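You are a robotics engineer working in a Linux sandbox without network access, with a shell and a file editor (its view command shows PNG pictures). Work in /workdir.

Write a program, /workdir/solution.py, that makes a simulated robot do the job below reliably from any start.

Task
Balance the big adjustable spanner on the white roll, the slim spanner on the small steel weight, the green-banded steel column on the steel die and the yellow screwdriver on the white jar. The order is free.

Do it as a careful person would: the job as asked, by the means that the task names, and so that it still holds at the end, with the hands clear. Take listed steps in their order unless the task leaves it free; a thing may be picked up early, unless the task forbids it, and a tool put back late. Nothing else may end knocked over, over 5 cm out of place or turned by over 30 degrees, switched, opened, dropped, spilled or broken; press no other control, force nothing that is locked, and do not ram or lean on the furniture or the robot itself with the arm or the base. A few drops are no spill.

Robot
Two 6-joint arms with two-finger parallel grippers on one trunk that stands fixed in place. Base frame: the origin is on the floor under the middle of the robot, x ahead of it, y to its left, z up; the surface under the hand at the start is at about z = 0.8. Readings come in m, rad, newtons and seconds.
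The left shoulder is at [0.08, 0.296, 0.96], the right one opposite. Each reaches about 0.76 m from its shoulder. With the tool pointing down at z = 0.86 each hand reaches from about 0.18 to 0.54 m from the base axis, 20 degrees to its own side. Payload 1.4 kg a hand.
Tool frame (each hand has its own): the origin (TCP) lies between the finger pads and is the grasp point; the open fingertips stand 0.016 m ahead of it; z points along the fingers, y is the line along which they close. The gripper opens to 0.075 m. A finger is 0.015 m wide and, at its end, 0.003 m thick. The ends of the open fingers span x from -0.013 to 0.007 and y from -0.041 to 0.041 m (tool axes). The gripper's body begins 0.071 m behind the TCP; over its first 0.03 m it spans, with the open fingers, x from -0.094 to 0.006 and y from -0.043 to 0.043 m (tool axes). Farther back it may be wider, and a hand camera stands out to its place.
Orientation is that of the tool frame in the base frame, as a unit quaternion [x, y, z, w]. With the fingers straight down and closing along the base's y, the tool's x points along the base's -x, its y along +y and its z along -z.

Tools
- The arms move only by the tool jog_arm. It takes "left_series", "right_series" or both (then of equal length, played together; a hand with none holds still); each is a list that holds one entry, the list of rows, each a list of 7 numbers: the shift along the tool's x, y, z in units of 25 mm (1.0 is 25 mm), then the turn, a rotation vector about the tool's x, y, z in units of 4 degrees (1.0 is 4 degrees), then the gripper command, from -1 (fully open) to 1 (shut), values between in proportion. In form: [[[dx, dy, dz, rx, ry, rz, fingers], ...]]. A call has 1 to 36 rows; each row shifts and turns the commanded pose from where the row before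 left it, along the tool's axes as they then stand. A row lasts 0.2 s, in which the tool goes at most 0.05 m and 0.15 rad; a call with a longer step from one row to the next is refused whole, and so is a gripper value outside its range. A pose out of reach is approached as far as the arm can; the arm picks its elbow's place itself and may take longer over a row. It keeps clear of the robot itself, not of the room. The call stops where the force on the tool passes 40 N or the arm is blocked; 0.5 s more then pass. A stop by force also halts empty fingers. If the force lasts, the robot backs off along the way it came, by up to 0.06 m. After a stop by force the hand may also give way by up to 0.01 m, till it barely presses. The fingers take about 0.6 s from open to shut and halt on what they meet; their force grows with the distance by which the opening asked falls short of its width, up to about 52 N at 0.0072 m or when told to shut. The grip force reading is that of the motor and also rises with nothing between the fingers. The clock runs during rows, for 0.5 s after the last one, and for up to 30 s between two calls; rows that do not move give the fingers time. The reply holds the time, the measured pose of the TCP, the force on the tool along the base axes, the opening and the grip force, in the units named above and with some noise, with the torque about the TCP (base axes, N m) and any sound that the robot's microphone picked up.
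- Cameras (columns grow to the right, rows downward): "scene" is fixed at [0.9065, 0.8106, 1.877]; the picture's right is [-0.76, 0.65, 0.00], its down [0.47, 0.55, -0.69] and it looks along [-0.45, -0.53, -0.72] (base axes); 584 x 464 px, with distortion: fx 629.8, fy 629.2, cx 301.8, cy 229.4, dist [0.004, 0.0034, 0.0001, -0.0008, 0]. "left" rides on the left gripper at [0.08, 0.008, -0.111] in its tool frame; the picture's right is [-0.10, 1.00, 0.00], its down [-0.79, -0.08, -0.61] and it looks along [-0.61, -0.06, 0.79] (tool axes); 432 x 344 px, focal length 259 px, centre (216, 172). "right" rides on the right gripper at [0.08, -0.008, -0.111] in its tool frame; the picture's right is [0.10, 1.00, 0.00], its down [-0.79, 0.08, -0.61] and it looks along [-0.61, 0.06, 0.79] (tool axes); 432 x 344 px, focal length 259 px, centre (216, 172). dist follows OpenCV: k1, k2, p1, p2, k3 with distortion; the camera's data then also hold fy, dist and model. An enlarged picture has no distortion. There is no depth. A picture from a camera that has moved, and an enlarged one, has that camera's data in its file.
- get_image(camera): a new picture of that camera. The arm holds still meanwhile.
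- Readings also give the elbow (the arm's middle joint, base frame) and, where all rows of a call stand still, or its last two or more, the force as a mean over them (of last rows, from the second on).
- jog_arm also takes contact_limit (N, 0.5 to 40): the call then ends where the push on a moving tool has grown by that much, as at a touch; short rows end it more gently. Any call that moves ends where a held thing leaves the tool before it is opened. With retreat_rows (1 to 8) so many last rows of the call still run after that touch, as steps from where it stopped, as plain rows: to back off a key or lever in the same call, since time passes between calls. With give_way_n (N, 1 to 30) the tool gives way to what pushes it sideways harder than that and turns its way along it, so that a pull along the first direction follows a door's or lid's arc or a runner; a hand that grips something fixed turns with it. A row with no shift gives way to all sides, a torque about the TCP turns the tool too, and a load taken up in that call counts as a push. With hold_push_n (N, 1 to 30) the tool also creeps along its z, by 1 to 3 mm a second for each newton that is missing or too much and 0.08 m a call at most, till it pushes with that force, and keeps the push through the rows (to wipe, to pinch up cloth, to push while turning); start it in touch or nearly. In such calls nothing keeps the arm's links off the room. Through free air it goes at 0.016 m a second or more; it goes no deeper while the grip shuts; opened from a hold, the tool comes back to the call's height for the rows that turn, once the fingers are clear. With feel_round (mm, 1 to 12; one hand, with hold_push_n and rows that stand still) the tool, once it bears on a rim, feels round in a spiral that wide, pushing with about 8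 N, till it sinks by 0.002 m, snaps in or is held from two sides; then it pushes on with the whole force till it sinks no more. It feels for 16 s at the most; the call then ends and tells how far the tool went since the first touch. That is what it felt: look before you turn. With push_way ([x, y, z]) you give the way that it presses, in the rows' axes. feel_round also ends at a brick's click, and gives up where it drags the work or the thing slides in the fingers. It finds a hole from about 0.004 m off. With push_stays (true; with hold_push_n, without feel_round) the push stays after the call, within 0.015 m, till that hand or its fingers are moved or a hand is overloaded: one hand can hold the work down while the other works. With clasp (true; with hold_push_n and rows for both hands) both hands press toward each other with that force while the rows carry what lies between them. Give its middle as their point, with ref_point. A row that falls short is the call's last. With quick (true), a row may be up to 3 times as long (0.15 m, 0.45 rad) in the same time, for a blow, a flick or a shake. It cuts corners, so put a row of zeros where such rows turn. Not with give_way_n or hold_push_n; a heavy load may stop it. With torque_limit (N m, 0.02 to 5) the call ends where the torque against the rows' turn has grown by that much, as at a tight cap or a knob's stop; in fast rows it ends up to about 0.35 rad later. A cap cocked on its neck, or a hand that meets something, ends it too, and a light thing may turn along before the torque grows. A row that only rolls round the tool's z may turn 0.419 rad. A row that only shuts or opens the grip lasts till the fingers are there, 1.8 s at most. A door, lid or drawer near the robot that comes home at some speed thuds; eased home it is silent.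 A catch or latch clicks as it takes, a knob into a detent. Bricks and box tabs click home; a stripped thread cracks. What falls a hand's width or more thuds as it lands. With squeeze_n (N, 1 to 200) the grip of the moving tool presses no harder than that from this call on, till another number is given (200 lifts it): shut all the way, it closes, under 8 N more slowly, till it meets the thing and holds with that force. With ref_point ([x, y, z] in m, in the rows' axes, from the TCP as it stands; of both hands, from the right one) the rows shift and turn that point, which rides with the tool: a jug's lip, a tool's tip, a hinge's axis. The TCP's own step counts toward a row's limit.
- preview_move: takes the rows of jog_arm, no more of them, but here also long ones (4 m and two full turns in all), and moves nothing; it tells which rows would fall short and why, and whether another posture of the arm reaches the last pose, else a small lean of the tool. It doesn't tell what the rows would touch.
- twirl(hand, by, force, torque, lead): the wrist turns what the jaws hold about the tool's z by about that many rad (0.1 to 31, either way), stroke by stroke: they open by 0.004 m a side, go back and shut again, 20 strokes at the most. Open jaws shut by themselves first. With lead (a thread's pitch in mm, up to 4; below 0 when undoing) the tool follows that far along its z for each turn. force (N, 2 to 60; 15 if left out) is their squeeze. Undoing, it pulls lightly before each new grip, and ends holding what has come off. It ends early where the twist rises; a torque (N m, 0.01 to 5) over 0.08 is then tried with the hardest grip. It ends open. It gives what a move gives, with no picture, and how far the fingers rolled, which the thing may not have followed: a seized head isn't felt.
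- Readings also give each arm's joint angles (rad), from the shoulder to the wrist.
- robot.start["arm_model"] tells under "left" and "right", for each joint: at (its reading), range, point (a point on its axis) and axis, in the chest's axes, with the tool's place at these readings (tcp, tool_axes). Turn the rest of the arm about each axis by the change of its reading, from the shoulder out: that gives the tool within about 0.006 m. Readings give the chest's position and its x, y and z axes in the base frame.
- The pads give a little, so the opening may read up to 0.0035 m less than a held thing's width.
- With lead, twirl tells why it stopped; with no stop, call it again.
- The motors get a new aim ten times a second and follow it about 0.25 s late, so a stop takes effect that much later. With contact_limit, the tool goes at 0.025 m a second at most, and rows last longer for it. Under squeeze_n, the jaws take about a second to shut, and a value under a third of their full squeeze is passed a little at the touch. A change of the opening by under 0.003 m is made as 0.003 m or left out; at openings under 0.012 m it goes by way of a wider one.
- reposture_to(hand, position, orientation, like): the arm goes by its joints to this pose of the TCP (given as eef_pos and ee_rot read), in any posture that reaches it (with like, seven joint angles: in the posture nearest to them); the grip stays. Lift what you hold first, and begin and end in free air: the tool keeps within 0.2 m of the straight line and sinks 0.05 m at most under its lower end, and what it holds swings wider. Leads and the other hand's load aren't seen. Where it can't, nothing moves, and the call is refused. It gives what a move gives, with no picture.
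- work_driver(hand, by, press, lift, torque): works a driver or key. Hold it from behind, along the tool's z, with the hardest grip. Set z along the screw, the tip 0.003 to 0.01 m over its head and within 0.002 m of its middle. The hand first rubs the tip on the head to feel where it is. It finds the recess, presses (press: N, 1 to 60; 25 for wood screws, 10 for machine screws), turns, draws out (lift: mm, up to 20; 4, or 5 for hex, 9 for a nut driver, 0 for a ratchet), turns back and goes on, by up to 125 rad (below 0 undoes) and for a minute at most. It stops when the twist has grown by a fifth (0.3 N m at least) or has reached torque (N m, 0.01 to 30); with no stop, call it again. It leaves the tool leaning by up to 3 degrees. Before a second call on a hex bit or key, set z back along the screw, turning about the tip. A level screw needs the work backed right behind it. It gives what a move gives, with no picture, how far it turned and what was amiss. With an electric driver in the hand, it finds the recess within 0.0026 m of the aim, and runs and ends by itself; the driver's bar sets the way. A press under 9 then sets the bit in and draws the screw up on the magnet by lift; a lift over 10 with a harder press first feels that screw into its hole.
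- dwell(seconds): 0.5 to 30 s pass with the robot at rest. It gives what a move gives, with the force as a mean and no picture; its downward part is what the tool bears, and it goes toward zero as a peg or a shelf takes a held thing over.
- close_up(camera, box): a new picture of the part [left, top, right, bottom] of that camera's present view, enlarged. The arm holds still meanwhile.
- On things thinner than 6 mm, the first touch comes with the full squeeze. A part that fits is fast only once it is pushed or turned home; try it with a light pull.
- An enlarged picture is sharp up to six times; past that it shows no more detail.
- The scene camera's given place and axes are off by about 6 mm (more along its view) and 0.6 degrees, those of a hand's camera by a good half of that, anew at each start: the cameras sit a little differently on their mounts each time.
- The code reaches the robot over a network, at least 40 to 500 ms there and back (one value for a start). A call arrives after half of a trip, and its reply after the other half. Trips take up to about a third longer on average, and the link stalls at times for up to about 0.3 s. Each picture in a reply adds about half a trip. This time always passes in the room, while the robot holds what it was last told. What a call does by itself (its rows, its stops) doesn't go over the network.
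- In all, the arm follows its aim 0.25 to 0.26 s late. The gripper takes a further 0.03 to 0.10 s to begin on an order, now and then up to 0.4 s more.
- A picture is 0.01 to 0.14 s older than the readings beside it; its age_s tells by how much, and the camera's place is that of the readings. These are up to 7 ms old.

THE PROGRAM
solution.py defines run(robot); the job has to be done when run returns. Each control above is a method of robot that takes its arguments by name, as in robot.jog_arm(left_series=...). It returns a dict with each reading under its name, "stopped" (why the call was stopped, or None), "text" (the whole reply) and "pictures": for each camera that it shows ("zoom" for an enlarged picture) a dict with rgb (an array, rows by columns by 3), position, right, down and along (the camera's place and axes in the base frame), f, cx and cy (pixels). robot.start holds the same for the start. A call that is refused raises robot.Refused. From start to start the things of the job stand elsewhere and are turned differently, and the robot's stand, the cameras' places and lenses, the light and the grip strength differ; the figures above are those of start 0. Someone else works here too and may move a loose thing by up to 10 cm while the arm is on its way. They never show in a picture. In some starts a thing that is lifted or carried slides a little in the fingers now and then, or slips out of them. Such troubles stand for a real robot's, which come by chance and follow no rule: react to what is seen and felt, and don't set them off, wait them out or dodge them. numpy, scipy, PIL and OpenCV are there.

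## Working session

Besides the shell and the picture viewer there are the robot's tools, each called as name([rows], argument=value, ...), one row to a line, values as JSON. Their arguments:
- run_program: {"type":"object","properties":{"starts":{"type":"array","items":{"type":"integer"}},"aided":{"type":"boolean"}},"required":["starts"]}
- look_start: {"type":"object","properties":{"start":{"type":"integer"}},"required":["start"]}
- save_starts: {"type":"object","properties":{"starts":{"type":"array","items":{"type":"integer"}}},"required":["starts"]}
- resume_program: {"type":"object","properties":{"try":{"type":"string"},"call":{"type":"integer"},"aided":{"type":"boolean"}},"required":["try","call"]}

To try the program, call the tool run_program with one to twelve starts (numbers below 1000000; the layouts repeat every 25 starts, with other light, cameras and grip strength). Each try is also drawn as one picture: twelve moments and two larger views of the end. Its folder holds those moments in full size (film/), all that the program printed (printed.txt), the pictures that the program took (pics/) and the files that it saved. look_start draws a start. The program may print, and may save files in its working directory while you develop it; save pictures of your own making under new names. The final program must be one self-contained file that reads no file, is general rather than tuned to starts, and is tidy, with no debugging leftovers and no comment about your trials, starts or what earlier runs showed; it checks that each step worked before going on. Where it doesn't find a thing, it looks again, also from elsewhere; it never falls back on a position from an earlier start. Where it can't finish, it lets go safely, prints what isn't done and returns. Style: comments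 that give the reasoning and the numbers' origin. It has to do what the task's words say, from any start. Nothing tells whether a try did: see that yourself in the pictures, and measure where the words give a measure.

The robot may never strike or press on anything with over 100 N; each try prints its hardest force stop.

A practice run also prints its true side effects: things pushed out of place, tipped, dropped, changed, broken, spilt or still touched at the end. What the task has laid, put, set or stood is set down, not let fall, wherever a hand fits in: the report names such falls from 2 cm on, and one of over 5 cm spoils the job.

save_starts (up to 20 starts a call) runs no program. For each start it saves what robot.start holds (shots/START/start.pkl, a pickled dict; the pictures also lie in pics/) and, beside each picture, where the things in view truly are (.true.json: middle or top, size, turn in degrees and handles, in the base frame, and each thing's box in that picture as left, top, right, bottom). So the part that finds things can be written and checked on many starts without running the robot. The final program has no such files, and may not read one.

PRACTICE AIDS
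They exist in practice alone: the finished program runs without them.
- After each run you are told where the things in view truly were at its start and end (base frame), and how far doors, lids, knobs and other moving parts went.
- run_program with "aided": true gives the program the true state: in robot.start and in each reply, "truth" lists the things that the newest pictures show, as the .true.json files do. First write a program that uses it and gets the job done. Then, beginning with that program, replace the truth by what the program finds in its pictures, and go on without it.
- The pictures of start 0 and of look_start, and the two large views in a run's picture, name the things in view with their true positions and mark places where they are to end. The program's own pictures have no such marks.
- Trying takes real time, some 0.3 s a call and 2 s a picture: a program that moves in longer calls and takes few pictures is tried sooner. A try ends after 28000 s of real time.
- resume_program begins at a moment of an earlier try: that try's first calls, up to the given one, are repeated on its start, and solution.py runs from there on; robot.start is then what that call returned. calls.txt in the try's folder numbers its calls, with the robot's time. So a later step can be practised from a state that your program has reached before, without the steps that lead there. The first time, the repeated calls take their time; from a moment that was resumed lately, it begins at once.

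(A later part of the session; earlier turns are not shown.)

```bash
cd /workdir; cat dev/src/30_vision.py dev/src/35_world.py dev/src/37_seek.py
```

```text
# ---------------------------------------------------------------------------------------------
# Pictures.

# Brightness and two colour differences, so that an edge between equally bright colours counts too.
OPPONENT = np.array([[.58, .58, .58], [-.6, 1.2, -.6], [.8, 0, -.8]])
CHANCE = .12                     # about what an edge response reads on the bare, mottled bench


def ramp(x, low, high):
    return np.clip((x - low) / (high - low), 0, 1)


class View:
    """A picture of one camera, made ready for finding edges."""

    def __init__(self, camera, picture):
        self.camera, self.rgb, self.f = camera, picture['rgb'], picture['f']
        self.centre = np.array([picture['cx'], picture['cy']]) - .5      # counted from a pixel's middle
        self.K = np.array([[self.f, 0, self.centre[0]], [0, self.f, self.centre[1]], [0, 0, 1]])
        if 'dist' in picture:
            lens = self.K.copy()
            lens[1, 1] = picture['fy']
            self.rgb = cv2.undistort(self.rgb, lens, np.array(picture['dist']), None, self.K)
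        self.size = np.array(self.rgb.shape[1::-1])
        axes = Rotation.from_matrix(np.c_[picture['right'], picture['down'], picture['along']])
        self.given = pose(axes.as_matrix(), picture['position'])
        # The root evens out the grain between bright and dark parts.
        image = cv2.GaussianBlur(cv2.transform(np.sqrt(self.rgb.astype('f4') + 10), OPPONENT), (0, 0), .9)
        self.gx, self.gy = cv2.Scharr(image, -1, 1, 0) / 32, cv2.Scharr(image, -1, 0, 1) / 32
        self.grain = float(np.median(norm(self.gx[::3, ::3], axis=2)))
        self.sharp = None

    def pixels(self, C):
        """Where points given in the camera's axes show."""
        return self.centre + self.f * C[..., :2] / np.maximum(C[..., 2:], 5 * MM)

    def holds(self, uv, border=4):
        return ((uv >= border) & (uv < self.size - border)).all(-1)

    def cover(self, hulls, grow):
        """A mask of what the convex hulls (camera axes) hide, grown by some pixels."""
        mask = np.zeros(self.size[::-1], 'u1')
        for hull in hulls:
            if hull[:, 2].max() > 20 * MM:
                outline = cv2.convexHull(np.clip(self.pixels(hull), -2e4, 2e4).round().astype('i4'))
                cv2.fillConvexPoly(mask, outline, 1)
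        return cv2.dilate(mask, np.ones((2 * grow + 1,) * 2, 'u1'))

    def responses(self, blur, mask):
        """Maps, from 0 to 1, of edges in eight directions and of four colours, `blur` pixels wide."""
        if self.sharp is None:
            xx, xy, yy = ((a * b).sum(2) for a, b in ((self.gx, self.gx), (self.gx, self.gy), (self.gy, self.gy)))
            self.sharp = []
            for angle in np.arange(8) * math.pi / 8:
                c, s = math.cos(angle), math.sin(angle)
                across = np.sqrt(np.maximum(c * c * xx + 2 * c * s * xy + s * s * yy, 0))
                along = np.sqrt(np.maximum(xx + yy - across ** 2, 0))
                # Soft slopes, such as those of shadows and sheen, are taken off.
                edge = np.maximum(across - 1.5 * along - .7 * cv2.GaussianBlur(across, (0, 0), 3), 0)
                self.sharp.append(edge / (edge + 4 * self.grain + .2))
            r, g, b = cv2.split(cv2.GaussianBlur(self.rgb.astype('f4'), (0, 0), 1) + 10)
            self.sharp += [ramp(1 - np.maximum(r, b) / g, .04, .16), ramp((np.minimum(r, g) - b) / g, .22, .4),
                           ramp(1 - np.maximum(g, b) / r, .17, .3), ramp(np.minimum(g, r) / np.median(g), 1.1, 1.6)]
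        widen = np.ones((2 * round(blur / 2) + 1,) * 2, 'u1')
        maps = np.array([cv2.GaussianBlur(cv2.dilate(m, widen) if k < GREEN else m, (0, 0), max(.6, .45 * blur))
                         for k, m in enumerate(self.sharp)], 'f4')
        maps[:, mask > 0] = CHANCE
        return maps

    def nearest_edges(self, uv, normals, spread):
        """For each point: how far along its normal the likeliest edge lies, and how clear that is."""
        reach = int(2.5 * spread) + 5
        tangents = normals[:, ::-1] * [1, -1]
        line = uv[:, None] + np.arange(-reach, reach + 1)[:, None] * normals[:, None]
        gx = gy = 0
        for side in (-2, 0, 2):
            where = (line + side * tangents[:, None]).astype('f4')
            gx = gx + cv2.remap(self.gx, where, None, cv2.INTER_LINEAR) / 3
            gy = gy + cv2.remap(self.gy, where, None, cv2.INTER_LINEAR) / 3
        across, along = (abs(gx * d[:, None, :1] + gy * d[:, None, 1:]) for d in (normals, tangents))
        g = norm(across * (across ** 2 / (across ** 2 + 2 * along ** 2 + 1e-9)) ** 2, axis=2)
        a, b, c = g[:, :-2], g[:, 1:-1], g[:, 2:]
        offset = np.arange(1 - reach, reach) + np.clip(.5 * (a - c) / np.minimum(a - 2 * b + c, -1e-9), -.5, .5)
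        peak = np.maximum(b - np.minimum(np.roll(b, 3, 1), np.roll(b, -3, 1)), 0) * ((b >= a) & (b > c))
        clear = peak / (peak + 4 * self.grain + .1) * np.exp(-.5 * (offset / spread) ** 2)
        best = np.arange(len(uv)), clear.argmax(1)
        return offset[best], clear[best]


class Outline:
    """The edges that a thing shows to a camera; T is the thing's pose in the camera's axes."""

    def __init__(self, view, edges, T, paint=None):
        self.view, self.paint = view, paint
        self.P, self.D, self.W = edges
        self.place(T)

    def place(self, T):
        self.T, self.C = T, at(T, self.P)
        self.uv = self.view.pixels(self.C)
        d = self.D @ T[:3, :3].T
        d = d[:, :2] - self.C[:, :2] * d[:, 2:] / np.maximum(self.C[:, 2:], 5 * MM)
        self.normals = unit(d)[:, ::-1] * [1, -1]
        # The dots of an edge that points at the camera crowd together and count for less.
        self.weights = self.W * np.minimum(norm(d, axis=1), 1) * (self.C[:, 2] > 20 * MM)

    def keep_clear_of(self, mask):
        """Drops what is hidden or outside the picture; `shown` is the share that is left."""
        keep = self.view.holds(self.uv) & (self.weights > 0)
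        keep[keep] = mask[self.uv[keep, 1].astype(int), self.uv[keep, 0].astype(int)] == 0
        self.shown = self.W[keep].sum() / self.W.sum()
        self.P, self.D, self.W = self.P[keep], self.D[keep], self.W[keep]
        self.place(self.T)
        return self

    def template(self):
        """Points (camera axes), the response map to be read at each, and weights that sum to 1."""
        C, W = self.C, self.weights / max(self.weights.sum(), 1e-9)
        maps = np.round(np.arctan2(self.normals[:, 1], self.normals[:, 0]) * 8 / math.pi).astype(int) % 8
        if self.paint:
            colour, spots = self.paint
            C, maps = np.vstack([C, at(self.T, np.array(spots) * MM)]), np.r_[maps, [colour] * len(spots)]
            W = np.r_[.75 * W, [.25 / len(spots)] * len(spots)]
        return C, maps, W

    def match(self, spread):
        """Normal equations for the twist (camera axes) that lays the outline on the picture's edges.

        Edges are sought some `spread` mm to each side.  `quality` is the share of them that is there.
        """
        pixels = max(1., spread * MM * self.view.f / np.median(self.C[:, 2]))
        offset, clear = self.view.nearest_edges(self.uv, self.normals, pixels)
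        self.quality = (clear * self.weights).sum() / max(self.weights.sum(), 1e-9)
        depth = np.maximum(self.C[:, 2:], 5 * MM)
        a = self.view.f / depth * np.c_[self.normals, -(self.normals * self.C[:, :2]).sum(1) / depth[:, 0]]
        J, w = np.c_[a, np.cross(self.C, a)], clear * self.weights / pixels ** 2
        return J.T @ (J * w[:, None]), J.T @ (w * offset)


# ---------------------------------------------------------------------------------------------
# What is known.

SEEN = .3        # share of a thing's edges that counts as seeing it; a wrong place gives up to about .2
FINGERS = 'fingers'
# How far the readings may be off (mm, degrees).  The cameras' figures are the task's.  An arm's
# error, measured against the things on the bench, is a shift and tilt of its base plus an offset
# in each joint; what these leave over ("drift") changes slowly with the posture.
SCENE_ERROR = sigmas((6, 6, 10), .7)
ARM_ERRORS = {'base': sigmas(6, (.6, .9, .2)), 'joints': np.array([.8, 1.2, 1.2, 2, 1.5, 2.5]) * DEG,
              'drift': sigmas(1.2, .3), 'mount': sigmas((2.5, 2.5, 5), .25)}


class World:
    """One Gaussian over small corrections to the poses of the things, the arms and the cameras."""

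    def __init__(self, start):
        keys = ['scene', *SHAPES, *itertools.product(SIDE, ARM_ERRORS)]
        self.slot = {key: slice(6 * k, 6 * k + 6) for k, key in enumerate(keys)}
        self.x, self.P = np.zeros(6 * len(keys)), np.eye(6 * len(keys)) * MM ** 2
        self.anchor = {}         # a thing's pose before its correction, in the room or in its holder
        self.holder = {}         # the hand that holds a thing
        self.shape = dict(SHAPES)
        self.forget('scene', SCENE_ERROR)
        self.mount, self.q, self.opening = {}, {}, {}
        for hand in SIDE:
            for kind, sigma in ARM_ERRORS.items():
                self.forget((hand, kind), sigma)
            reading = read_pose(start, hand)
            self.mount[hand] = inv(reading) @ View(hand, start['pictures'][hand]).given
            self.q[hand], self.opening[hand] = inverse(hand, reading), start[hand + '_grip_width']

    def save(self):
        return [part.copy() for part in (self.x, self.P, self.anchor, self.holder, self.shape)]

    def restore(self, saved):
        self.x, self.P, self.anchor, self.holder, self.shape = (part.copy() for part in saved)

    def forget(self, key, sigma):
        s = self.slot[key]
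        self.x[s] = self.P[s] = self.P[:, s] = 0
        self.P[s, s] = np.diag(sigma ** 2)

    def loosen(self, key, sigma, pivot=(0, 0, 0)):
        """Allows for a further shift, and a turn about the pivot."""
        A = np.diag(sigma)
        A[:3, 3:] = np.cross(pivot, A[3:, 3:]).T
        self.P[self.slot[key], self.slot[key]] += A @ A.T

    def loosen_along(self, name, way):
        """Allows for a further shift of a thing along one line, given in its own axes."""
        self.P[self.slot[name], self.slot[name]][:3, :3] += np.outer(way, way)

    def put(self, name, T, sigma, hand=None):
        """Notes that a thing is at about this pose in the room, held by this hand if one is given."""
        self.anchor[name], self.holder[name] = inv(self.tool(hand)) @ T if hand else T, hand
        self.forget(name, sigma)

    def moved(self, hand, reading):
        """Takes a new reading of an arm; its drift is half forgotten over half a radian."""
        q = inverse(hand, reading)
        if q is None:
            return
        kept, s = math.exp(-norm(q - self.q[hand]) / .7), self.slot[hand, 'drift']
        self.q[hand] = q
        self.x[s] *= kept
        self.P[s] *= kept
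        self.P[:, s] *= kept
        self.loosen((hand, 'drift'), ARM_ERRORS['drift'] * math.sqrt(1 - kept ** 2))

    def base(self, hand, x):
        return shift(SHOULDER[hand]) @ twist(x[self.slot[hand, 'base']]) @ shift(-SHOULDER[hand])

    def tool(self, hand, q=None, x=None):
        """Where the tool truly is when the joints read q."""
        q, x = self.q[hand] if q is None else q, self.x if x is None else x
        return (self.base(hand, x) @ forward(hand, q + x[self.slot[hand, 'joints']])
                @ twist(x[self.slot[hand, 'drift']]))

    def joints_for(self, hand, T):
        """What the joints must read for the tool to be truly at T; None if it is out of reach."""
        q = inverse(hand, inv(self.base(hand, self.x)) @ T @ inv(twist(self.x[self.slot[hand, 'drift']])))
        return None if q is None else q - self.x[self.slot[hand, 'joints']]

    def camera(self, view, x=None):
        x = self.x if x is None else x
        if view.camera == 'scene':
            return view.given @ twist(x[self.slot['scene']])
        return self.tool(view.camera, x=x) @ self.lens(view.camera, x)

    def lens(self, hand, x=None):
        """A hand camera's pose in its tool's axes."""
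        return self.mount[hand] @ twist((self.x if x is None else x)[self.slot[hand, 'mount']])

    def thing(self, name, x=None):
        x = self.x if x is None else x
        T = self.anchor[name] @ twist(x[self.slot[name]])
        return self.tool(self.holder[name], x=x) @ T if self.holder[name] else T

    def in_hand(self, name):
        return self.anchor[name] @ twist(self.x[self.slot[name]])

    def relative(self, view, name, x):
        if name == FINGERS:
            return inv(self.lens(view.camera, x))
        return inv(self.camera(view, x)) @ self.thing(name, x)

    def jacobian(self, view, name, x):
        """How the corrections move a thing before a camera, as twists in the camera's axes."""
        owners = {view.camera, name, self.holder.get(name)}
        back, J = inv(self.relative(view, name, x)), np.zeros((6, len(x)))
        for key, s in self.slot.items():
            if key in owners or key[0] in owners:
                for k in range(s.start, s.stop):
                    nudged = x.copy()
                    nudged[k] += 1e-6
                    d = self.relative(view, name, nudged) @ back
                    J[:, k] = d[0, 3], d[1, 3], d[2, 3], d[2, 1], d[0, 2], d[1, 0]
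        return J / 1e-6

    def gripper_mask(self, view, x=None):
        """A mask of what the robot itself hides in a view."""
        if view.camera != 'scene':
            T = inv(self.lens(view.camera, x))
            return view.cover([at(T, hull) for hull in gripper_hulls(self.opening[view.camera])], 2 + int(view.f / 250))
        hulls = []
        for hand in SIDE:
            T, joint = self.tool(hand, x=x), box(*[(-45, 45)] * 3)
            hulls += [at(T, hull) for hull in gripper_hulls(self.opening[hand]) + [WRIST_HULL, STALK_HULL]]
            hulls.append(np.vstack([joint + at(T, -TOOL - WRIST * Z), joint + elbow(hand, self.q[hand])]))
        return view.cover([at(inv(self.camera(view, x)), hull) for hull in hulls], 1 + int(view.f / 700))

    def taken(self, view):
        """A mask of what the gripper and the known things take up in a view."""
        hulls = [at(self.relative(view, name, self.x), hull) for name in self.anchor for hull in self.shape[name].hulls]
        return self.gripper_mask(view) | view.cover(hulls, 3)

    def outlines(self, view, names, x):
        """The named things' outlines, less what the gripper and the things in front of them hide."""
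        if names == [FINGERS]:
            outline = Outline(view, finger_edges(self.opening[view.camera]), self.relative(view, FINGERS, x))
            return {FINGERS: outline.keep_clear_of(view.cover([], 0))}
        poses = {name: self.relative(view, name, x) for name in self.anchor}

        def rank(name):          # seen from above, raised tools hide supports, and supports hide lying tools
            raised = self.thing(name, x)[2, 3] > BENCH + 30 * MM
            return (not self.holder[name], not raised, name in SUPPORT, poses[name][2, 3])

        mask, found = self.gripper_mask(view, x), {}
        for name in sorted(poses, key=rank):
            shape, T = self.shape[name], poses[name]
            uv = view.pixels(at(T, shape.points))
            if (uv.max(0) < 0).any() or (uv.min(0) > view.size).any():
                continue
            if name in names:
                outline = Outline(view, shape.edges(inv(T)[:3, 3]), T, shape.paint).keep_clear_of(mask)
                if outline.shown > .15 and outline.weights.sum() > 12:
                    found[name] = outline
            mask = mask | view.cover([at(T, hull) for hull in shape.hulls], 3)
        return found

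    def guesses(self, view, names):
        """Likely corrections, found by trying thousands of them on ever sharper response maps."""
        outlines = self.outlines(view, names, self.x)
        if not outlines:
            return []
        root = np.linalg.cholesky(self.P + 1e-14 * np.eye(len(self.x)))
        parts = []
        for name, outline in outlines.items():
            C, maps, W = outline.template()
            if name != FINGERS and outline.paint:
                W = W * np.where(maps < GREEN, outline.shown ** .5, 1)
            few = (np.arange(len(C)) % (1 + len(C) // 90) == 0) | (maps >= GREEN)
            C, maps, W = C[few], maps[few], np.where(maps < GREEN, W * (1 + len(W) // 90), W)[few]
            T = self.jacobian(view, name, self.x) @ root
            dC = T[:3].T + np.cross(T[3:].T, C[:, None])
            move = view.f / C[:, None, 2:] * (dC[..., :2] - C[:, None, :2] / C[:, None, 2:] * dC[..., 2:])
            parts.append((view.pixels(C), maps, W, move * view.holds(view.pixels(C))[:, None, None]))
        uv, maps, W, move = map(np.concatenate, zip(*parts))
        # Only the few ways in which the outlines can move by a pixel or more need trying.
        flat = move.transpose(0, 2, 1).reshape(-1, len(self.x))
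        _, size, ways = np.linalg.svd(flat / math.sqrt(len(uv)), full_matrices=False)
        ways, size = ways[size > .7][:10], size[size > .7][:10]
        if not len(size):
            return [self.x]
        flat, random = (flat @ ways.T).astype('f4'), np.random.default_rng(0)
        blur = min(5., max(2., size[0] / 3))
        mask = view.cover([], 0) if names == [FINGERS] else self.gripper_mask(view)
        tries = 1.3 * random.standard_normal((int(min(8000, 200 * np.prod(1 + size / blur))), len(size)))
        for blur in blur, max(2., .7 * blur), 2., 1.2:
            responses = view.responses(blur, mask)
            responses[:, [0, -1]] = responses[:, :, [0, -1]] = CHANCE
            scores = np.zeros(len(tries))
            for k in range(0, len(tries), 1000):
                where = (tries[k:k + 1000].astype('f4') @ flat.T).reshape(-1, len(uv), 2) + (uv + .5).astype('f4')
                u, v = np.moveaxis(np.clip(where.astype('i4'), 0, view.size - 1), -1, 0)
                scores[k:k + 1000] = responses[maps, v, u] @ W
            scores -= .004 * (tries ** 2).sum(1)
            best = []
            for z in tries[np.argsort(-scores)[:600]]:
                if len(best) < 12 and all(norm((z - other) * size) > 1.5 * blur for other in best):
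                    best.append(z)
            step = np.minimum(.6 * blur / size, .6)
            tries = np.vstack([best, np.repeat(best, 150, 0) + step * random.standard_normal((150 * len(best), len(size)))])
        return [self.x + root @ (z @ ways) for z in best[:3]]

    def fit(self, view, names, x, spreads):
        """Gauss-Newton from x on the edges and the prior: the corrections, their covariance, the outlines."""
        outlines = self.outlines(view, names, x)
        J = {name: self.jacobian(view, name, x) for name in outlines}
        prior = H = inv(self.P)
        for spread in spreads:
            H, g = prior.copy(), prior @ (self.x - x)
            for name, outline in outlines.items():
                outline.place(self.relative(view, name, x))
                Hk, gk = outline.match(spread)
                H += J[name].T @ Hk @ J[name]
                g += J[name].T @ gk
            x = x + np.linalg.solve(H, g)
        P = inv(H)
        return x, (P + P.T) / 2, outlines

    def observe(self, view, names=None, search=True):
        """Learns from a picture.  Returns the outlines of the things that it should show, with quality."""
        names = list(self.anchor) if names is None else names

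        def merit(fitted):
            x, _, outlines = fitted
            surprise = (x - self.x) @ np.linalg.solve(self.P, x - self.x)
            return sum((o.quality - CHANCE) * o.shown ** .5 for o in outlines.values()) - .003 * surprise

        starts = self.guesses(view, names) if search else [self.x]
        if not starts:
            return {}
        x, _, outlines = max((self.fit(view, names, x, (1.5, 1.2, 1, .7, .5, .5, .3)) for x in starts), key=merit)
        seen = [name for name, outline in outlines.items() if outline.quality > SEEN]
        if seen:
            self.x, self.P, better = self.fit(view, seen, x, (.7, .5, .3, .3))
            outlines.update(better)
        return outlines


# ---------------------------------------------------------------------------------------------
# Finding a thing anew.

WORK_AREA = np.array([(.22, -.76), (.76, .64)])    # corners of the part of the bench that a hand reaches


def on_bench(xy, yaw=0.):
    return pose(rot(yaw * Z), [*xy, BENCH])


def lie(shape, pitch=0., height=0.):
    """A thing's pose over the spot where it lies: flat, or with one end raised, or on top of something."""
    R = rot(pitch * Y)
    return pose(R, (height - (shape.points @ R[2]).min() if pitch else height + shape.rest) * Z)


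class Seeker:
    """Slides a thing's outline over the bench, at every turn, in one picture."""
    STEP = 2.5 * MM
    LAYER = 15 * MM              # an outline is split into layers this thick, each slid in its own plane
    RIM = 50                     # steps by which the longest tool reaches beyond its middle

    def __init__(self, world, view, area, mask):
        self.view, self.camera, self.low = view, world.camera(view), area[0]
        self.cells = np.ceil((area[1] - area[0]) / self.STEP).astype(int) + 1
        self.distance = norm(np.r_[area.mean(0), BENCH] - self.camera[:3, 3])
        self.responses = view.responses(self.STEP * view.f / self.distance, mask)
        self.planes = {}

    def plane(self, kind, layer):
        if (kind, layer) not in self.planes:
            corner = np.r_[self.low - self.RIM * self.STEP, BENCH + (layer + .4) * self.LAYER]
            H = self.view.K @ self.camera[:3, :3].T @ np.c_[self.STEP * X, self.STEP * Y, corner - self.camera[:3, 3]]
            size = tuple(int(n) for n in self.cells + 2 * self.RIM)
            flat = cv2.warpPerspective(self.responses[kind], H, size, borderValue=CHANCE,
                                       flags=cv2.INTER_LINEAR | cv2.WARP_INVERSE_MAP)
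            rows, columns = np.ogrid[:size[1], :size[0]]
            flat[H[2, 0] * columns + H[2, 1] * rows + H[2, 2] < 20 * MM] = CHANCE     # behind the camera
            self.planes[kind, layer] = flat
        return self.planes[kind, layer]

    def places(self, shape, lying, yaws, keep):
        """The likeliest poses of a thing that lies like this, with their scores."""
        eye = self.camera[:3, 3]
        best, turn = np.zeros((2, *self.cells[::-1]), 'f4')
        # An outline changes with the line of sight, so the area is taken in patches some 25 degrees wide.
        cuts = [np.linspace(0, n, int(n * self.STEP / (.45 * self.distance)) + 2).astype(int) for n in self.cells]
        for (x0, x1), (y0, y1) in itertools.product(*(zip(cut, cut[1:]) for cut in cuts)):
            middle = self.low + self.STEP * np.array([x0 + x1, y0 + y1]) / 2
            if not self.view.holds(self.view.pixels(at(inv(self.camera), [*middle, BENCH])), -self.view.f / 2):
                continue
            for yaw in yaws:
                T = inv(self.camera) @ on_bench(middle, yaw) @ lying
                C, kinds, W = Outline(self.view, shape.edges(inv(T)[:3, 3]), T, shape.paint).template()
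                P = at(self.camera, C)
                layers = np.maximum((P[:, 2] - BENCH) // self.LAYER, 0).astype(int)
                P = eye + (P - eye) * ((BENCH + (layers + .4) * self.LAYER - eye[2]) / (P[:, 2] - eye[2]))[:, None]
                steps = np.clip(np.round((P[:, :2] - middle) / self.STEP), -self.RIM, self.RIM).astype(int) + self.RIM
                score = np.zeros((y1 - y0, x1 - x0), 'f4')
                for (i, j), kind, layer, w in zip(steps, kinds, layers, W):
                    score = cv2.scaleAdd(self.plane(kind, layer)[y0 + j:y1 + j, x0 + i:x1 + i], w, score)
                turn[y0:y1, x0:x1][score > best[y0:y1, x0:x1]] = yaw
                best[y0:y1, x0:x1] = np.maximum(best[y0:y1, x0:x1], score)
        found = []
        for _ in range(keep):
            j, i = np.unravel_index(best.argmax(), best.shape)
            found.append((float(best[j, i]), on_bench(self.low + self.STEP * np.array([i, j]), turn[j, i]) @ lying))
            cv2.circle(best, (int(i), int(j)), 4, 0, -1)
        return found


def mosaic(tiles):
    """One picture from four enlarged quarters (the top left first), and a mask of their seams."""
    first = tiles[0]
    height, width = first['rgb'].shape[:2]
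    rgb, seams = np.zeros((2 * height, 2 * width, 3), 'u1'), np.ones((2 * height, 2 * width), 'u1')
    for tile in tiles:
        k = first['f'] / tile['f']
        move = np.array([[k, 0, first['cx'] - k * tile['cx']], [0, k, first['cy'] - k * tile['cy']]])
        cv2.warpAffine(tile['rgb'], move, rgb.shape[1::-1], rgb, borderMode=cv2.BORDER_TRANSPARENT)
        inner = np.pad(np.ones(np.array(tile['rgb'].shape[:2]) - 8, 'u1'), 4)
        seams[cv2.warpAffine(inner, move, rgb.shape[1::-1]) > 0] = 0
    return dict(first, rgb=rgb), seams
```

```bash
cd /workdir; cat dev/src/40_plan.py dev/src/50_arm.py
```

```text
# ---------------------------------------------------------------------------------------------
# Planning: how to hold each tool, at what turn to leave it, and in which order.

class Handling:
    """How a tool is held and laid (mm along its x, unless said otherwise).

    balance: the point that goes over the middle of the support.
    grips:   where it may be held, and at what cost: with the hand's camera toward its -x end, and its +x end.
    width:   what the fingers measure there.
    tips:    height of the fingertips over its underside while they shut.
    under:   how far below its origin it meets the support.
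    tilts:   sideways leans of the hand (degrees) that its section allows.
    """

    def __init__(self, balance, grips, width, tips, under, tilts=(0,)):
        self.balance, self.width, self.tips, self.under = balance * MM, width * MM, tips * MM, under * MM
        self.grips = [(flip, x * MM, cost) for flip in (0, 1) for x, cost in grips[flip].items()]
        self.tilts, self.opening = np.array(tilts) * DEG, self.width + 18 * MM


# The thin tools are best held beyond their balance point: the fingers then pass beside the narrow
# support, and the camera has it in view.  The other grips are for tight places and long reaches.
HANDLING = {
    BIG: Handling(24, ({4: 0, -15: 2, -35: 5}, {12: 0, -10: 2, -35: 5}), width=20.5, tips=1.5, under=6.5),
    SLIM: Handling(7, ({28: 0, -17: 2, 42: 3, -35: 4}, {-14: 0, 31: 2, -32: 3}), width=13.5, tips=0, under=1.8),
    COLUMN: Handling(0, ({18: 0, -18: 3, 38: 3}, {-18: 0, 18: 3, -38: 3}), width=12, tips=1.5, under=7,
                     tilts=(0, -8, 8, -15, 15)),
    DRIVER: Handling(-30, ({-50: 0, -65: 2, -85: 5},) * 2, width=31, tips=7, under=15.5,
                     tilts=(0, -10, 10, -20, 20, -28, 28)),
}
PAD = np.array([1, 0, 12]) * MM          # the middle of what grips, in tool axes
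RISE = 30 * MM                           # the straight stretch above every grasp and every support
AWKWARD, RECKLESS = 8, 45                # costs from which a move is avoided, and not made at all
PARKED = np.array([-1.55, .1, 1.65, 1.35, 1.57, 0])      # swung out to the side, over the floor


def fingertips(opening):
    return np.array([(x, side * (opening / 2 / MM + y), z)
                     for x, z in ((7, 16), (-8, 12)) for y in (0, 3) for side in (1, -1)]) * MM


@functools.lru_cache(maxsize=64)
def hand_points(opening):
    """Points on the outside of the hand, in tool axes."""
    points = []
    for z, far, thick in ((16, -4, 3), (4, -16, 5), (-12, -29, 8), (-30, -44, 15), (-50, -60, 23), (-66, -60, 25)):
        points += [(x, side * (opening / 2 / MM + y), z) for x in np.linspace(far, 7, 2 + int(-far / 15))
                   for y in (0, thick) for side in (1, -1)]
    points += itertools.product(np.linspace(-94, 8, 7), np.linspace(-60, 60, 7), (-71,))      # body and rail
    points += itertools.product((-94, -44, 8), (-45, 0, 45), (-105, -150, -200))              # motor and wrist
    points += itertools.product((30, 55, 75, 100), (-25, 0, 25), (-98, -130))                 # camera on its stalk
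    return np.array(points) * MM


@functools.lru_cache
def beads(name):
    """A tool as a row of balls: middles and radii."""
    rows = {BIG: [(-97, 11), (25, 12), (45, 23), (82, 27)], SLIM: [(-77, 11), (-60, 7), (50, 9), (73, 15)],
            COLUMN: [(-73, 7), (73, 7)], DRIVER: [(-94, 17), (-45, 16), (-10, 13), (5, 4), (100, 4)]}[name]
    x, radius = np.array(rows).T * MM
    along = np.linspace(x[0], x[-1], 21)
    return np.outer(along, X), np.interp(along, x, radius)


@functools.lru_cache
def tool_points(name):
    middles, radii = beads(name)
    thick = np.minimum(radii, SHAPES[name].top)
    return np.vstack([middles + np.outer(r, way) for r, way in ((radii, Y), (radii, -Y), (thick, -Z))]
                     + [middles[[0, -1]] + np.outer(radii[[0, -1]] * [-1, 1], X)])


def sweep(name, T, grasp):
    """What a tool at T and the open hand at it take up."""
    return np.vstack([at(T @ grasp, hand_points(HANDLING[name].opening)), at(T, tool_points(name))])


def gap(points, name, T):
    """The least distance from the points to a thing at pose T."""
    local, shape = at(inv(T), points), SHAPES[name]
    if name in SUPPORT:
        middles, radii = beads(name)
        aside = (np.hypot(local[:, :1] - middles[:, 0], local[:, 1:2]) - radii).min(1)
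        over = abs(local[:, 2]) - shape.top
    else:
        aside, over = np.hypot(local[:, 0], local[:, 1]) - shape.radius, local[:, 2] - shape.top
    return float((np.hypot(np.maximum(aside, 0), np.maximum(over, 0)) + np.minimum(np.maximum(aside, over), 0)).min())


def crowding(distance):
    """The cost of passing this near to something: nothing from 30 mm on, prohibitive under about 6 mm."""
    return (max(0., 30 * MM - distance) / (18 * MM)) ** 2 + 20 * max(0., 1 - distance / (8 * MM))


def grasp_pose(name, flip, grip, lean, tilt):
    """The tool frame in a lying thing's axes: leaning along the thing, and tilted across it."""
    how = HANDLING[name]
    R = rot(flip * math.pi * Z) @ rot(tilt * X) @ rot(-lean * Y) @ DOWN
    # Tilted, the lower finger just clears the bench while the hand is open.
    z = max(how.tips - (fingertips(0) @ R[2]).min(), min(how.tips, MM) - (fingertips(how.opening) @ R[2]).min())
    z -= SHAPES[name].rest
    # The thing's axis stays midway between the pads.
    return pose(R, [grip - R[0] @ PAD, -z * math.tan(tilt) * (-1) ** flip, z])


def squared(name, grasp):
    """The hand's pose in a tool's axes once the pads have shut on it: flat flanks turn to meet them."""
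    across = grasp[:3, 1]
    goal = unit(across * [0, 1, name == DRIVER])
    T = pose(rot(np.cross(across, goal)), np.zeros(3)) @ shift(-grasp[0, 3] * X) @ grasp
    return shift(grasp[0, 3] * X - goal * (goal @ T[:3, 3])) @ T


def resting_pose(name, support, yaw):
    """A tool lying level on its support, which stands at the pose `support`."""
    how = HANDLING[name]
    top = support[:3, 3] + (SHAPES[SUPPORT[name]].top + how.under) * Z
    return pose(rot(yaw * Z), top) @ shift(-how.balance * X)


Hold = collections.namedtuple('Hold', 'cost hand grasp held')       # the hand's pose before and after it shuts
Move = collections.namedtuple('Move', 'cost name hold end final')   # to the support if final, else to the bench


class Planner:
    def __init__(self, world):
        self.world = world
        self.ground = np.zeros((0, 2), 'f4')     # outline of the stretch of bench on which the things were found

    def note_free_ground(self, name):
        """The things were laid clear of the monitors and the oven, so the ground that they span is free."""
        points = at(self.world.thing(name), SHAPES[name].points)[:, :2].astype('f4')
        self.ground = cv2.convexHull(np.vstack([self.ground, points]))[:, 0]

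    def trespass(self, points):
        """The cost of reaching out beyond that ground; there is open floor on the robot's side."""
        if not len(self.ground):
            return 0.
        low, high = self.ground.min(0), self.ground.max(0)
        x, y = points[points[:, 0] > low[0], :2].T
        return (max(0., np.r_[0, x - high[0], y - high[1], low[1] - y].max() - 20 * MM) / (40 * MM)) ** 2

    def strain(self, hand, T):
        """The cost of working at T: the arm is least exact near its limits and needs room to correct."""
        least = slack(self.world.joints_for(hand, T))
        if least > .06:
            least = min(least, slack(self.world.joints_for(hand, shift(RISE * Z) @ T)))
        return math.inf if least <= .06 else (max(0., .3 - least) / .14) ** 2

    def squeeze(self, points, others):
        """The cost of taking up these points among the other things."""
        return self.trespass(points) + sum(crowding(gap(points, other, self.world.thing(other))) for other in others)

    def holds(self, name, T=None):
        """The ways to hold a tool, cheapest first; with T, those in which it can be taken up from there."""
        how, found = HANDLING[name], []
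        points = hand_points(how.opening)
        for (flip, grip, cost), lean, tilt in itertools.product(how.grips, np.arange(-20, 45, 5) * DEG, how.tilts):
            grasp = grasp_pose(name, flip, grip, lean, tilt)
            cost += (lean / DEG / (30 if lean > 0 else 15)) ** 2 + (tilt / DEG / (18 if name == DRIVER else 10)) ** 2
            for hand in SIDE:
                extra = 0 if T is None else self.strain(hand, T @ grasp)
                if T is not None and extra < math.inf:
                    height = at(T @ grasp, points)[:, 2] - BENCH
                    extra += crowding(height[points[:, 2] < -40 * MM].min()) + max(0., -height.min() / MM - 2)
                found.append(Hold(cost + extra, hand, grasp, squared(name, grasp)))
        return sorted((hold for hold in found if hold.cost < math.inf), key=lambda hold: hold.cost)

    def moves(self, name, start, holds, others):
        """The best ways to bring a tool from `start` (if given) to its support, each ending at a different turn."""
        support, best, least = self.world.thing(SUPPORT[name]), {}, math.inf
        points = hand_points(HANDLING[name].opening)
        for hold in holds:
            if hold.cost > least + 4:
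                break
            if norm(support[:2, 3] - SHOULDER[hold.hand][:2]) > .74:
                continue
            cost = hold.cost + (0 if start is None else self.squeeze(at(start @ hold.grasp, points), others))
            for yaw in np.arange(0, 360, 10) * DEG:
                end, bound = resting_pose(name, support, yaw), best[yaw].cost if yaw in best else least + 4
                total = cost + self.strain(hold.hand, end @ hold.held) if cost < bound else math.inf
                if total < bound:
                    total += self.squeeze(sweep(name, end, hold.held), set(others) - {SUPPORT[name]})
                if total < bound:
                    best[yaw], least = Move(total, name, hold, end, True), min(least, total)
        return sorted(best.values(), key=lambda move: move.cost)[:24]

    def stopover(self, name, start, holds):
        """The best way to lay a tool on the bench, where some hand can take it on to its support."""
        others = set(self.world.anchor) - {name}
        points = hand_points(HANDLING[name].opening)
        if start is not None:
            holds = sorted((hold._replace(cost=hold.cost + self.squeeze(at(start @ hold.grasp, points), others))
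                            for hold in holds), key=lambda hold: hold.cost)[:8]
        onward = self.moves(name, None, self.holds(name), others) if SUPPORT[name] in others else []
        options = []
        # Both hands reach this part of the bench, and the pen, the mouse and the keyboard lie beyond it.
        for x, y, yaw in itertools.product(np.arange(.36, .54, .03), np.arange(-.42, .33, .03), np.arange(0, 360, 30) * DEG):
            end = on_bench((x, y), yaw) @ lie(SHAPES[name])
            body = at(end, tool_points(name))
            if min(cv2.pointPolygonTest(self.ground, p.tolist(), True) for p in body[-2:, :2]) < -20 * MM:
                continue
            cost, hold = min(((hold.cost + self.strain(hold.hand, end @ hold.held), hold) for hold in holds), key=lambda o: o[0])
            if cost < math.inf:
                options.append((cost + self.squeeze(body, others) + 4 * norm(end[:2, 3] - self.world.thing(name)[:2, 3]), hold, end))
        best = None
        for cost, hold, end in sorted(options, key=lambda option: option[0])[:300]:
            cost += self.squeeze(at(end @ hold.held, points), others)
            cost += min([30.] + [move.cost + self.strain(move.hold.hand, end @ move.hold.grasp) for move in onward])
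            if best is None or cost < best.cost:
                best = Move(cost, name, hold, end, False)
        return best

    def next_move(self, names):
        """The first move of the cheapest order, counting how each tool is in the others' way before and after."""
        lying = {name: self.world.thing(name) for name in names}
        holds = {name: self.holds(name, lying[name]) for name in names}
        moves = {name: self.moves(name, lying[name], holds[name], set(self.world.anchor) - set(names)) for name in names}
        easy = [name for name in names if moves[name] and moves[name][0].cost < AWKWARD]
        if easy:
            return self.best_order({name: moves[name] for name in easy}, set(names) - set(easy))
        options = [move for name in names for move in moves[name][:1]]
        options += [self.stopover(name, lying[name], holds[name]) for name in names if holds[name]]
        return min((move for move in options if move and move.cost < RECKLESS),
                   key=lambda move: move.cost + 3 * (not move.final), default=None)

    def best_order(self, moves, others):
        names = list(moves)
        sweeps = {name: [np.vstack([sweep(name, self.world.thing(name), move.hold.grasp), sweep(name, move.end, move.hold.held)])
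                         for move in moves[name]] for name in names}

        def spread(table, *axes):
            """Lays a table of costs along its tools' axes of the table of all choices."""
            table = np.array(table).transpose(np.argsort([names.index(name) for name in axes]))
            return table.reshape([len(moves[name]) if name in axes else 1 for name in names])

        def passing(name, other):
            return np.array([crowding(gap(points, other, self.world.thing(other))) for points in sweeps[name]])

        before = {}              # what it costs to do a before b
        for a, b in itertools.permutations(names, 2):
            placed = [[crowding(gap(points, a, move.end) - 10 * MM) for points in sweeps[b]] for move in moves[a]]
            before[a, b] = spread(passing(a, b), a) + spread(placed, a, b)
        alone = sum(spread(sum((passing(name, other) for other in others), np.array([move.cost for move in moves[name]])), name)
                    for name in names)
        options = []
        for order in itertools.permutations(names):
            # The column is the easiest to upset, so it is best left till late.
            total = alone + sum(before[pair] + .3 * (pair[0] == COLUMN) for pair in itertools.combinations(order, 2))
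            choice = np.unravel_index(total.argmin(), total.shape)
            options.append((total.min(), [moves[name][choice[names.index(name)]] for name in order]))
        return min(options, key=lambda option: option[0])[1][0]

    def above(self, hand, T, height):
        """Joint angles for the pose T raised by `height`: drawn in or leant outward if it must be."""
        out = unit((T[:3, 3] - SHOULDER[hand]) * [1, 1, 0])
        changes = sorted(itertools.product(range(0, 160, 8), range(-30, 45, 3)), key=lambda c: c[0] / 8 + abs(c[1]) / 2)
        for inward, lean in changes:
            R = rot(lean * DEG * np.cross(out, Z)) @ T[:3, :3]
            q = self.world.joints_for(hand, pose(R, T[:3, 3] + height * Z - inward * MM * out))
            if slack(q) > .04:
                return q
        return None

    def viewpoint(self, hand, T, height, aside=0.):
        """Joint angles at that height over the pose T, from where the camera has T in view above the fingertips."""
        for lean in sorted(range(-45, 50, 5), key=abs):
            R = T[:3, :3] @ rot(lean * DEG * Y)
            sight = R @ rot(-20 * DEG * Y) @ Z
            if sight[2] < -.6:
                q = self.world.joints_for(hand, pose(R, T[:3, 3] + height * sight / sight[2] + aside * R[:, 1]))
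                if slack(q) > .08:
                    return q
        return self.above(hand, T, height)

    def route(self, hand, q_from, q_to, load, least):
        """Postures from one to the other: the lowest way, from the height `least` up, that passes the things widely."""
        world = self.world
        points = hand_points(world.opening[hand])
        if load:
            points = np.vstack([points, at(world.in_hand(load), tool_points(load))])
        others = [(name, world.thing(name)) for name in world.anchor if name != load]
        ends = [world.tool(hand, q) for q in (q_from, q_to)]

        def risk(q):
            T = world.tool(hand, q)
            P = at(T, points)
            nearest = min([P[:, 2].min() - BENCH] + [gap(P, name, T) for name, T in others])
            # A tool is not carried toward the bench's front edge, lest it slip there.
            brink = max(0., min(end[0, 3] for end in ends) - T[0, 3]) / (10 * MM) if load else 0
            return crowding(nearest) + self.trespass(P) + brink

        allowed, options = max(risk(q_from), risk(q_to)), [(math.inf, [q_from, q_to])]
        for level, tuck in itertools.product([least] + [z for z in np.arange(.86, 1.03, .02) if z > least], (0, .5, 1)):
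            via = [q if T[2, 3] >= level else self.above(hand, T, level - T[2, 3]) for q, T in zip((q_from, q_to), ends)]
            if any(q is None for q in via):
                continue
            middle = (via[0] + via[1]) / 2
            middle[1:4] += tuck * (PARKED - middle)[1:4]
            way = [q_from, via[0], middle, via[1], q_to]
            worst = max(risk(a + (b - a) * t) for a, b in zip(way, way[1:])
                        for t in np.linspace(0, 1, 2 + int(abs(b - a).max() / .05)))
            options.append((max(worst - allowed, 0) + 4 * (level - least) * (level > ends[0][2, 3]) + .2 * tuck, way))
            if options[-1][0] == 0:
                break
        return min(options, key=lambda option: option[0])[1]


# ---------------------------------------------------------------------------------------------
# Moving an arm and looking through its camera.

HELD_UP = 25 * MM                # twice as far as friction and a load keep the tool from its command


class Trouble(Exception):
    """A step did not work out; the message says what was seen or felt."""


class OutOfReach(Trouble):
    def __init__(self, hand):
        super().__init__('a pose is out of the %s arm\'s reach' % hand)


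class Arm:
    """The joints are soft and have friction, so every goal is reached by the readings, in steps."""

    def __init__(self, robot, world, hand):
        self.robot, self.world, self.hand = robot, world, hand
        self.reading = read_pose(robot.start, hand)
        self.command = self.reading.copy()       # rows are steps from the commanded pose, so it is tracked
        self.fingers = -1.
        self.load = None                         # the tool in this hand

    @property
    def q(self):
        return self.world.q[self.hand]

    @property
    def opening(self):
        return self.world.opening[self.hand]

    @property
    def tool(self):
        return self.world.tool(self.hand)

    def reaches(self, T):
        """Whether T may be commanded.  Beyond its reach the controller would keep a pose of its own."""
        return slack(inverse(self.hand, T)) > min(0., slack(inverse(self.hand, self.command))) - .02

    def play(self, poses):
        """Commands the poses one after another, a row for each."""
        if not all(map(self.reaches, poses)):
            raise OutOfReach(self.hand)
        for first in range(0, len(poses), 36):
            rows, command = [], self.command
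            for T in poses[first:first + 36]:
                step, command = inv(command) @ T, T
                rows.append(np.r_[step[:3, 3] / (25 * MM), rotvec(step[:3, :3]) / (4 * DEG), self.fingers].tolist())
            try:
                reply = self.robot.jog_arm(**{self.hand + '_series': [rows]})
            except self.robot.Refused as refusal:
                raise Trouble('a move was refused: %s' % refusal)
            self.reading = read_pose(reply, self.hand)
            self.command = self.reading if reply['stopped'] else command
            self.world.moved(self.hand, self.reading)
            self.world.opening[self.hand] = reply[self.hand + '_grip_width']
            if reply['stopped']:
                raise Trouble(reply['stopped'])

    def travel(self, way, speed):
        """Goes through the postures, straight in the joints, at some m/s, easing in and out."""
        corners = [self.command]
        for a, b in zip(way, way[1:]):
            corners += [forward(self.hand, a + (b - a) * t) for t in np.linspace(0, 1, 2 + int(abs(b - a).max() / .05))[1:]]
        steps = [inv(a) @ b for a, b in zip(corners, corners[1:])]
        steps = [np.r_[step[:3, 3], rotvec(step[:3, :3])] for step in steps]
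        # A row lasts 0.2 s; a turn counts as the way of a point 0.25 m out.
        rows = np.cumsum([0] + [max(norm(step[:3]), .25 * norm(step[3:]), 1e-6) / (.2 * speed) for step in steps])
        pace = np.r_[.3, .6, np.ones(int(rows[-1])), .6, .3]
        where = np.interp(np.cumsum(pace) / pace.sum() * rows[-1], rows, np.arange(len(rows)))
        index = np.minimum(where.astype(int), len(steps) - 1)
        self.play([corners[k] @ twist((t - k) * steps[k]) for k, t in zip(index, where)])
        if norm(self.command[:3, 3] - self.reading[:3, 3]) > HELD_UP:
            self.command = self.reading
            raise Trouble('the %s hand has not got to where it was sent' % self.hand)

    def aim(self, T):
        """The reading at which the tool is truly at T."""
        q = self.world.joints_for(self.hand, T)
        if slack(q) < 0:
            raise OutOfReach(self.hand)
        return forward(self.hand, q)

    def nudge(self, move, R=None, pace=8 * MM):
        """Shifts the command by `move` (base axes) and turns it to R, at `pace` a row."""
        turn = np.zeros(3) if R is None else rotvec(R @ self.command[:3, :3].T)
        n = 1 + int(max(norm(move) / pace, norm(turn) / (6 * pace)))
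        self.play([pose(rot(turn * t) @ self.command[:3, :3], self.command[:3, 3] + move * t) for t in np.arange(1, n + 1) / n])

    def rise(self, height):
        """Goes straight up, as far as it reaches.  The command's first 10 mm or so only take up friction."""
        goal = self.reading[2, 3] + height
        for extra in 10 * MM, 3 * MM:
            step = goal - self.reading[2, 3] + extra
            while step > 0 and not self.reaches(shift(step * Z) @ self.command):
                step -= 3 * MM
            if step > 0 and self.reading[2, 3] < goal - 4 * MM:
                self.nudge(step * Z, pace=6 * MM)

    def descend(self, T, within):
        """Comes down to T through free air in ever shorter steps, correcting sideways as it goes."""
        goal = self.aim(T)
        for _ in range(20):
            error = goal[:3, 3] - self.reading[:3, 3]
            height, aside = -error[2], norm(error[:2])
            if height < MM and aside < within:
                return
            if norm(self.command[:3, 3] - self.reading[:3, 3]) > HELD_UP:
                raise Trouble('the %s hand is held up on its way down' % self.hand)
            # The last mm of the way down are kept until the tool is over its goal.
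            spare = height - 2 * max(0., aside - within)
            step = min(height, 1.2 * MM) if height < 2.4 * MM else min(height / 2, 12 * MM)
            self.nudge(np.r_[.75 * error[:2], -step if spare > 0 or height < -2 * MM else 0], goal[:3, :3], pace=6 * MM)
            if height < 0 and aside < 1.5 * within:
                return

    def touch(self, T, beyond=0.):
        """Creeps down the last few mm to T, or that far beyond.  True if the tool comes to bear on something before.

        While it sinks freely, the tool trails its command by a steady amount.  Where it falls 3 mm
        further behind it presses with a few N; that much is then taken back, so that the arm does
        not spring when the fingers open.
        """
        goal, behind, sunk = self.aim(T), 0., MM
        for _ in range(30):
            error = goal[:3, 3] - self.reading[:3, 3]
            if error[2] > beyond - .4 * MM:
                return False
            aside = np.clip(.6 * error[:2], -.6 * MM, .6 * MM) * (sunk > .4 * MM)      # never drag what is touched
            was = self.reading[2, 3]
            self.nudge(np.r_[aside, -1.2 * MM])
            sunk = was - self.reading[2, 3]
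            behind = max(0., behind + 1.2 * MM - 1.5 * sunk)
            if behind > np.interp(-error[2], (3 * MM, 6 * MM), (3 * MM, 8 * MM)):    # higher up it may be friction
                break
        self.nudge(behind * Z)
        return True

    def set_fingers(self, opening):
        """The opening that goes with the next rows."""
        self.fingers = float(1 - 2 * min(opening, 75 * MM) / (75 * MM))

    def grip(self, opening):
        self.set_fingers(opening)
        self.play([self.command] * 3)

    def view(self):
        return View(self.hand, self.robot.get_image(camera=self.hand)['pictures'][self.hand])


def enlarged(robot, view, pixels, most=4.):
    """A new, enlarged picture of the part of a view that holds these pixels."""
    pixels = np.clip(pixels, 0, view.size)
    low, high = pixels.min(0) - 8, pixels.max(0) + 8
    size = view.size * np.clip(((high - low) / view.size).max(), 1 / most, 1)
    corner = np.clip((low + high - size) / 2, 0, view.size - size)
    reply = robot.close_up(camera=view.camera, box=[int(v) for v in (*corner, *(corner + size))])
    return View(view.camera, reply['pictures']['zoom'])
```

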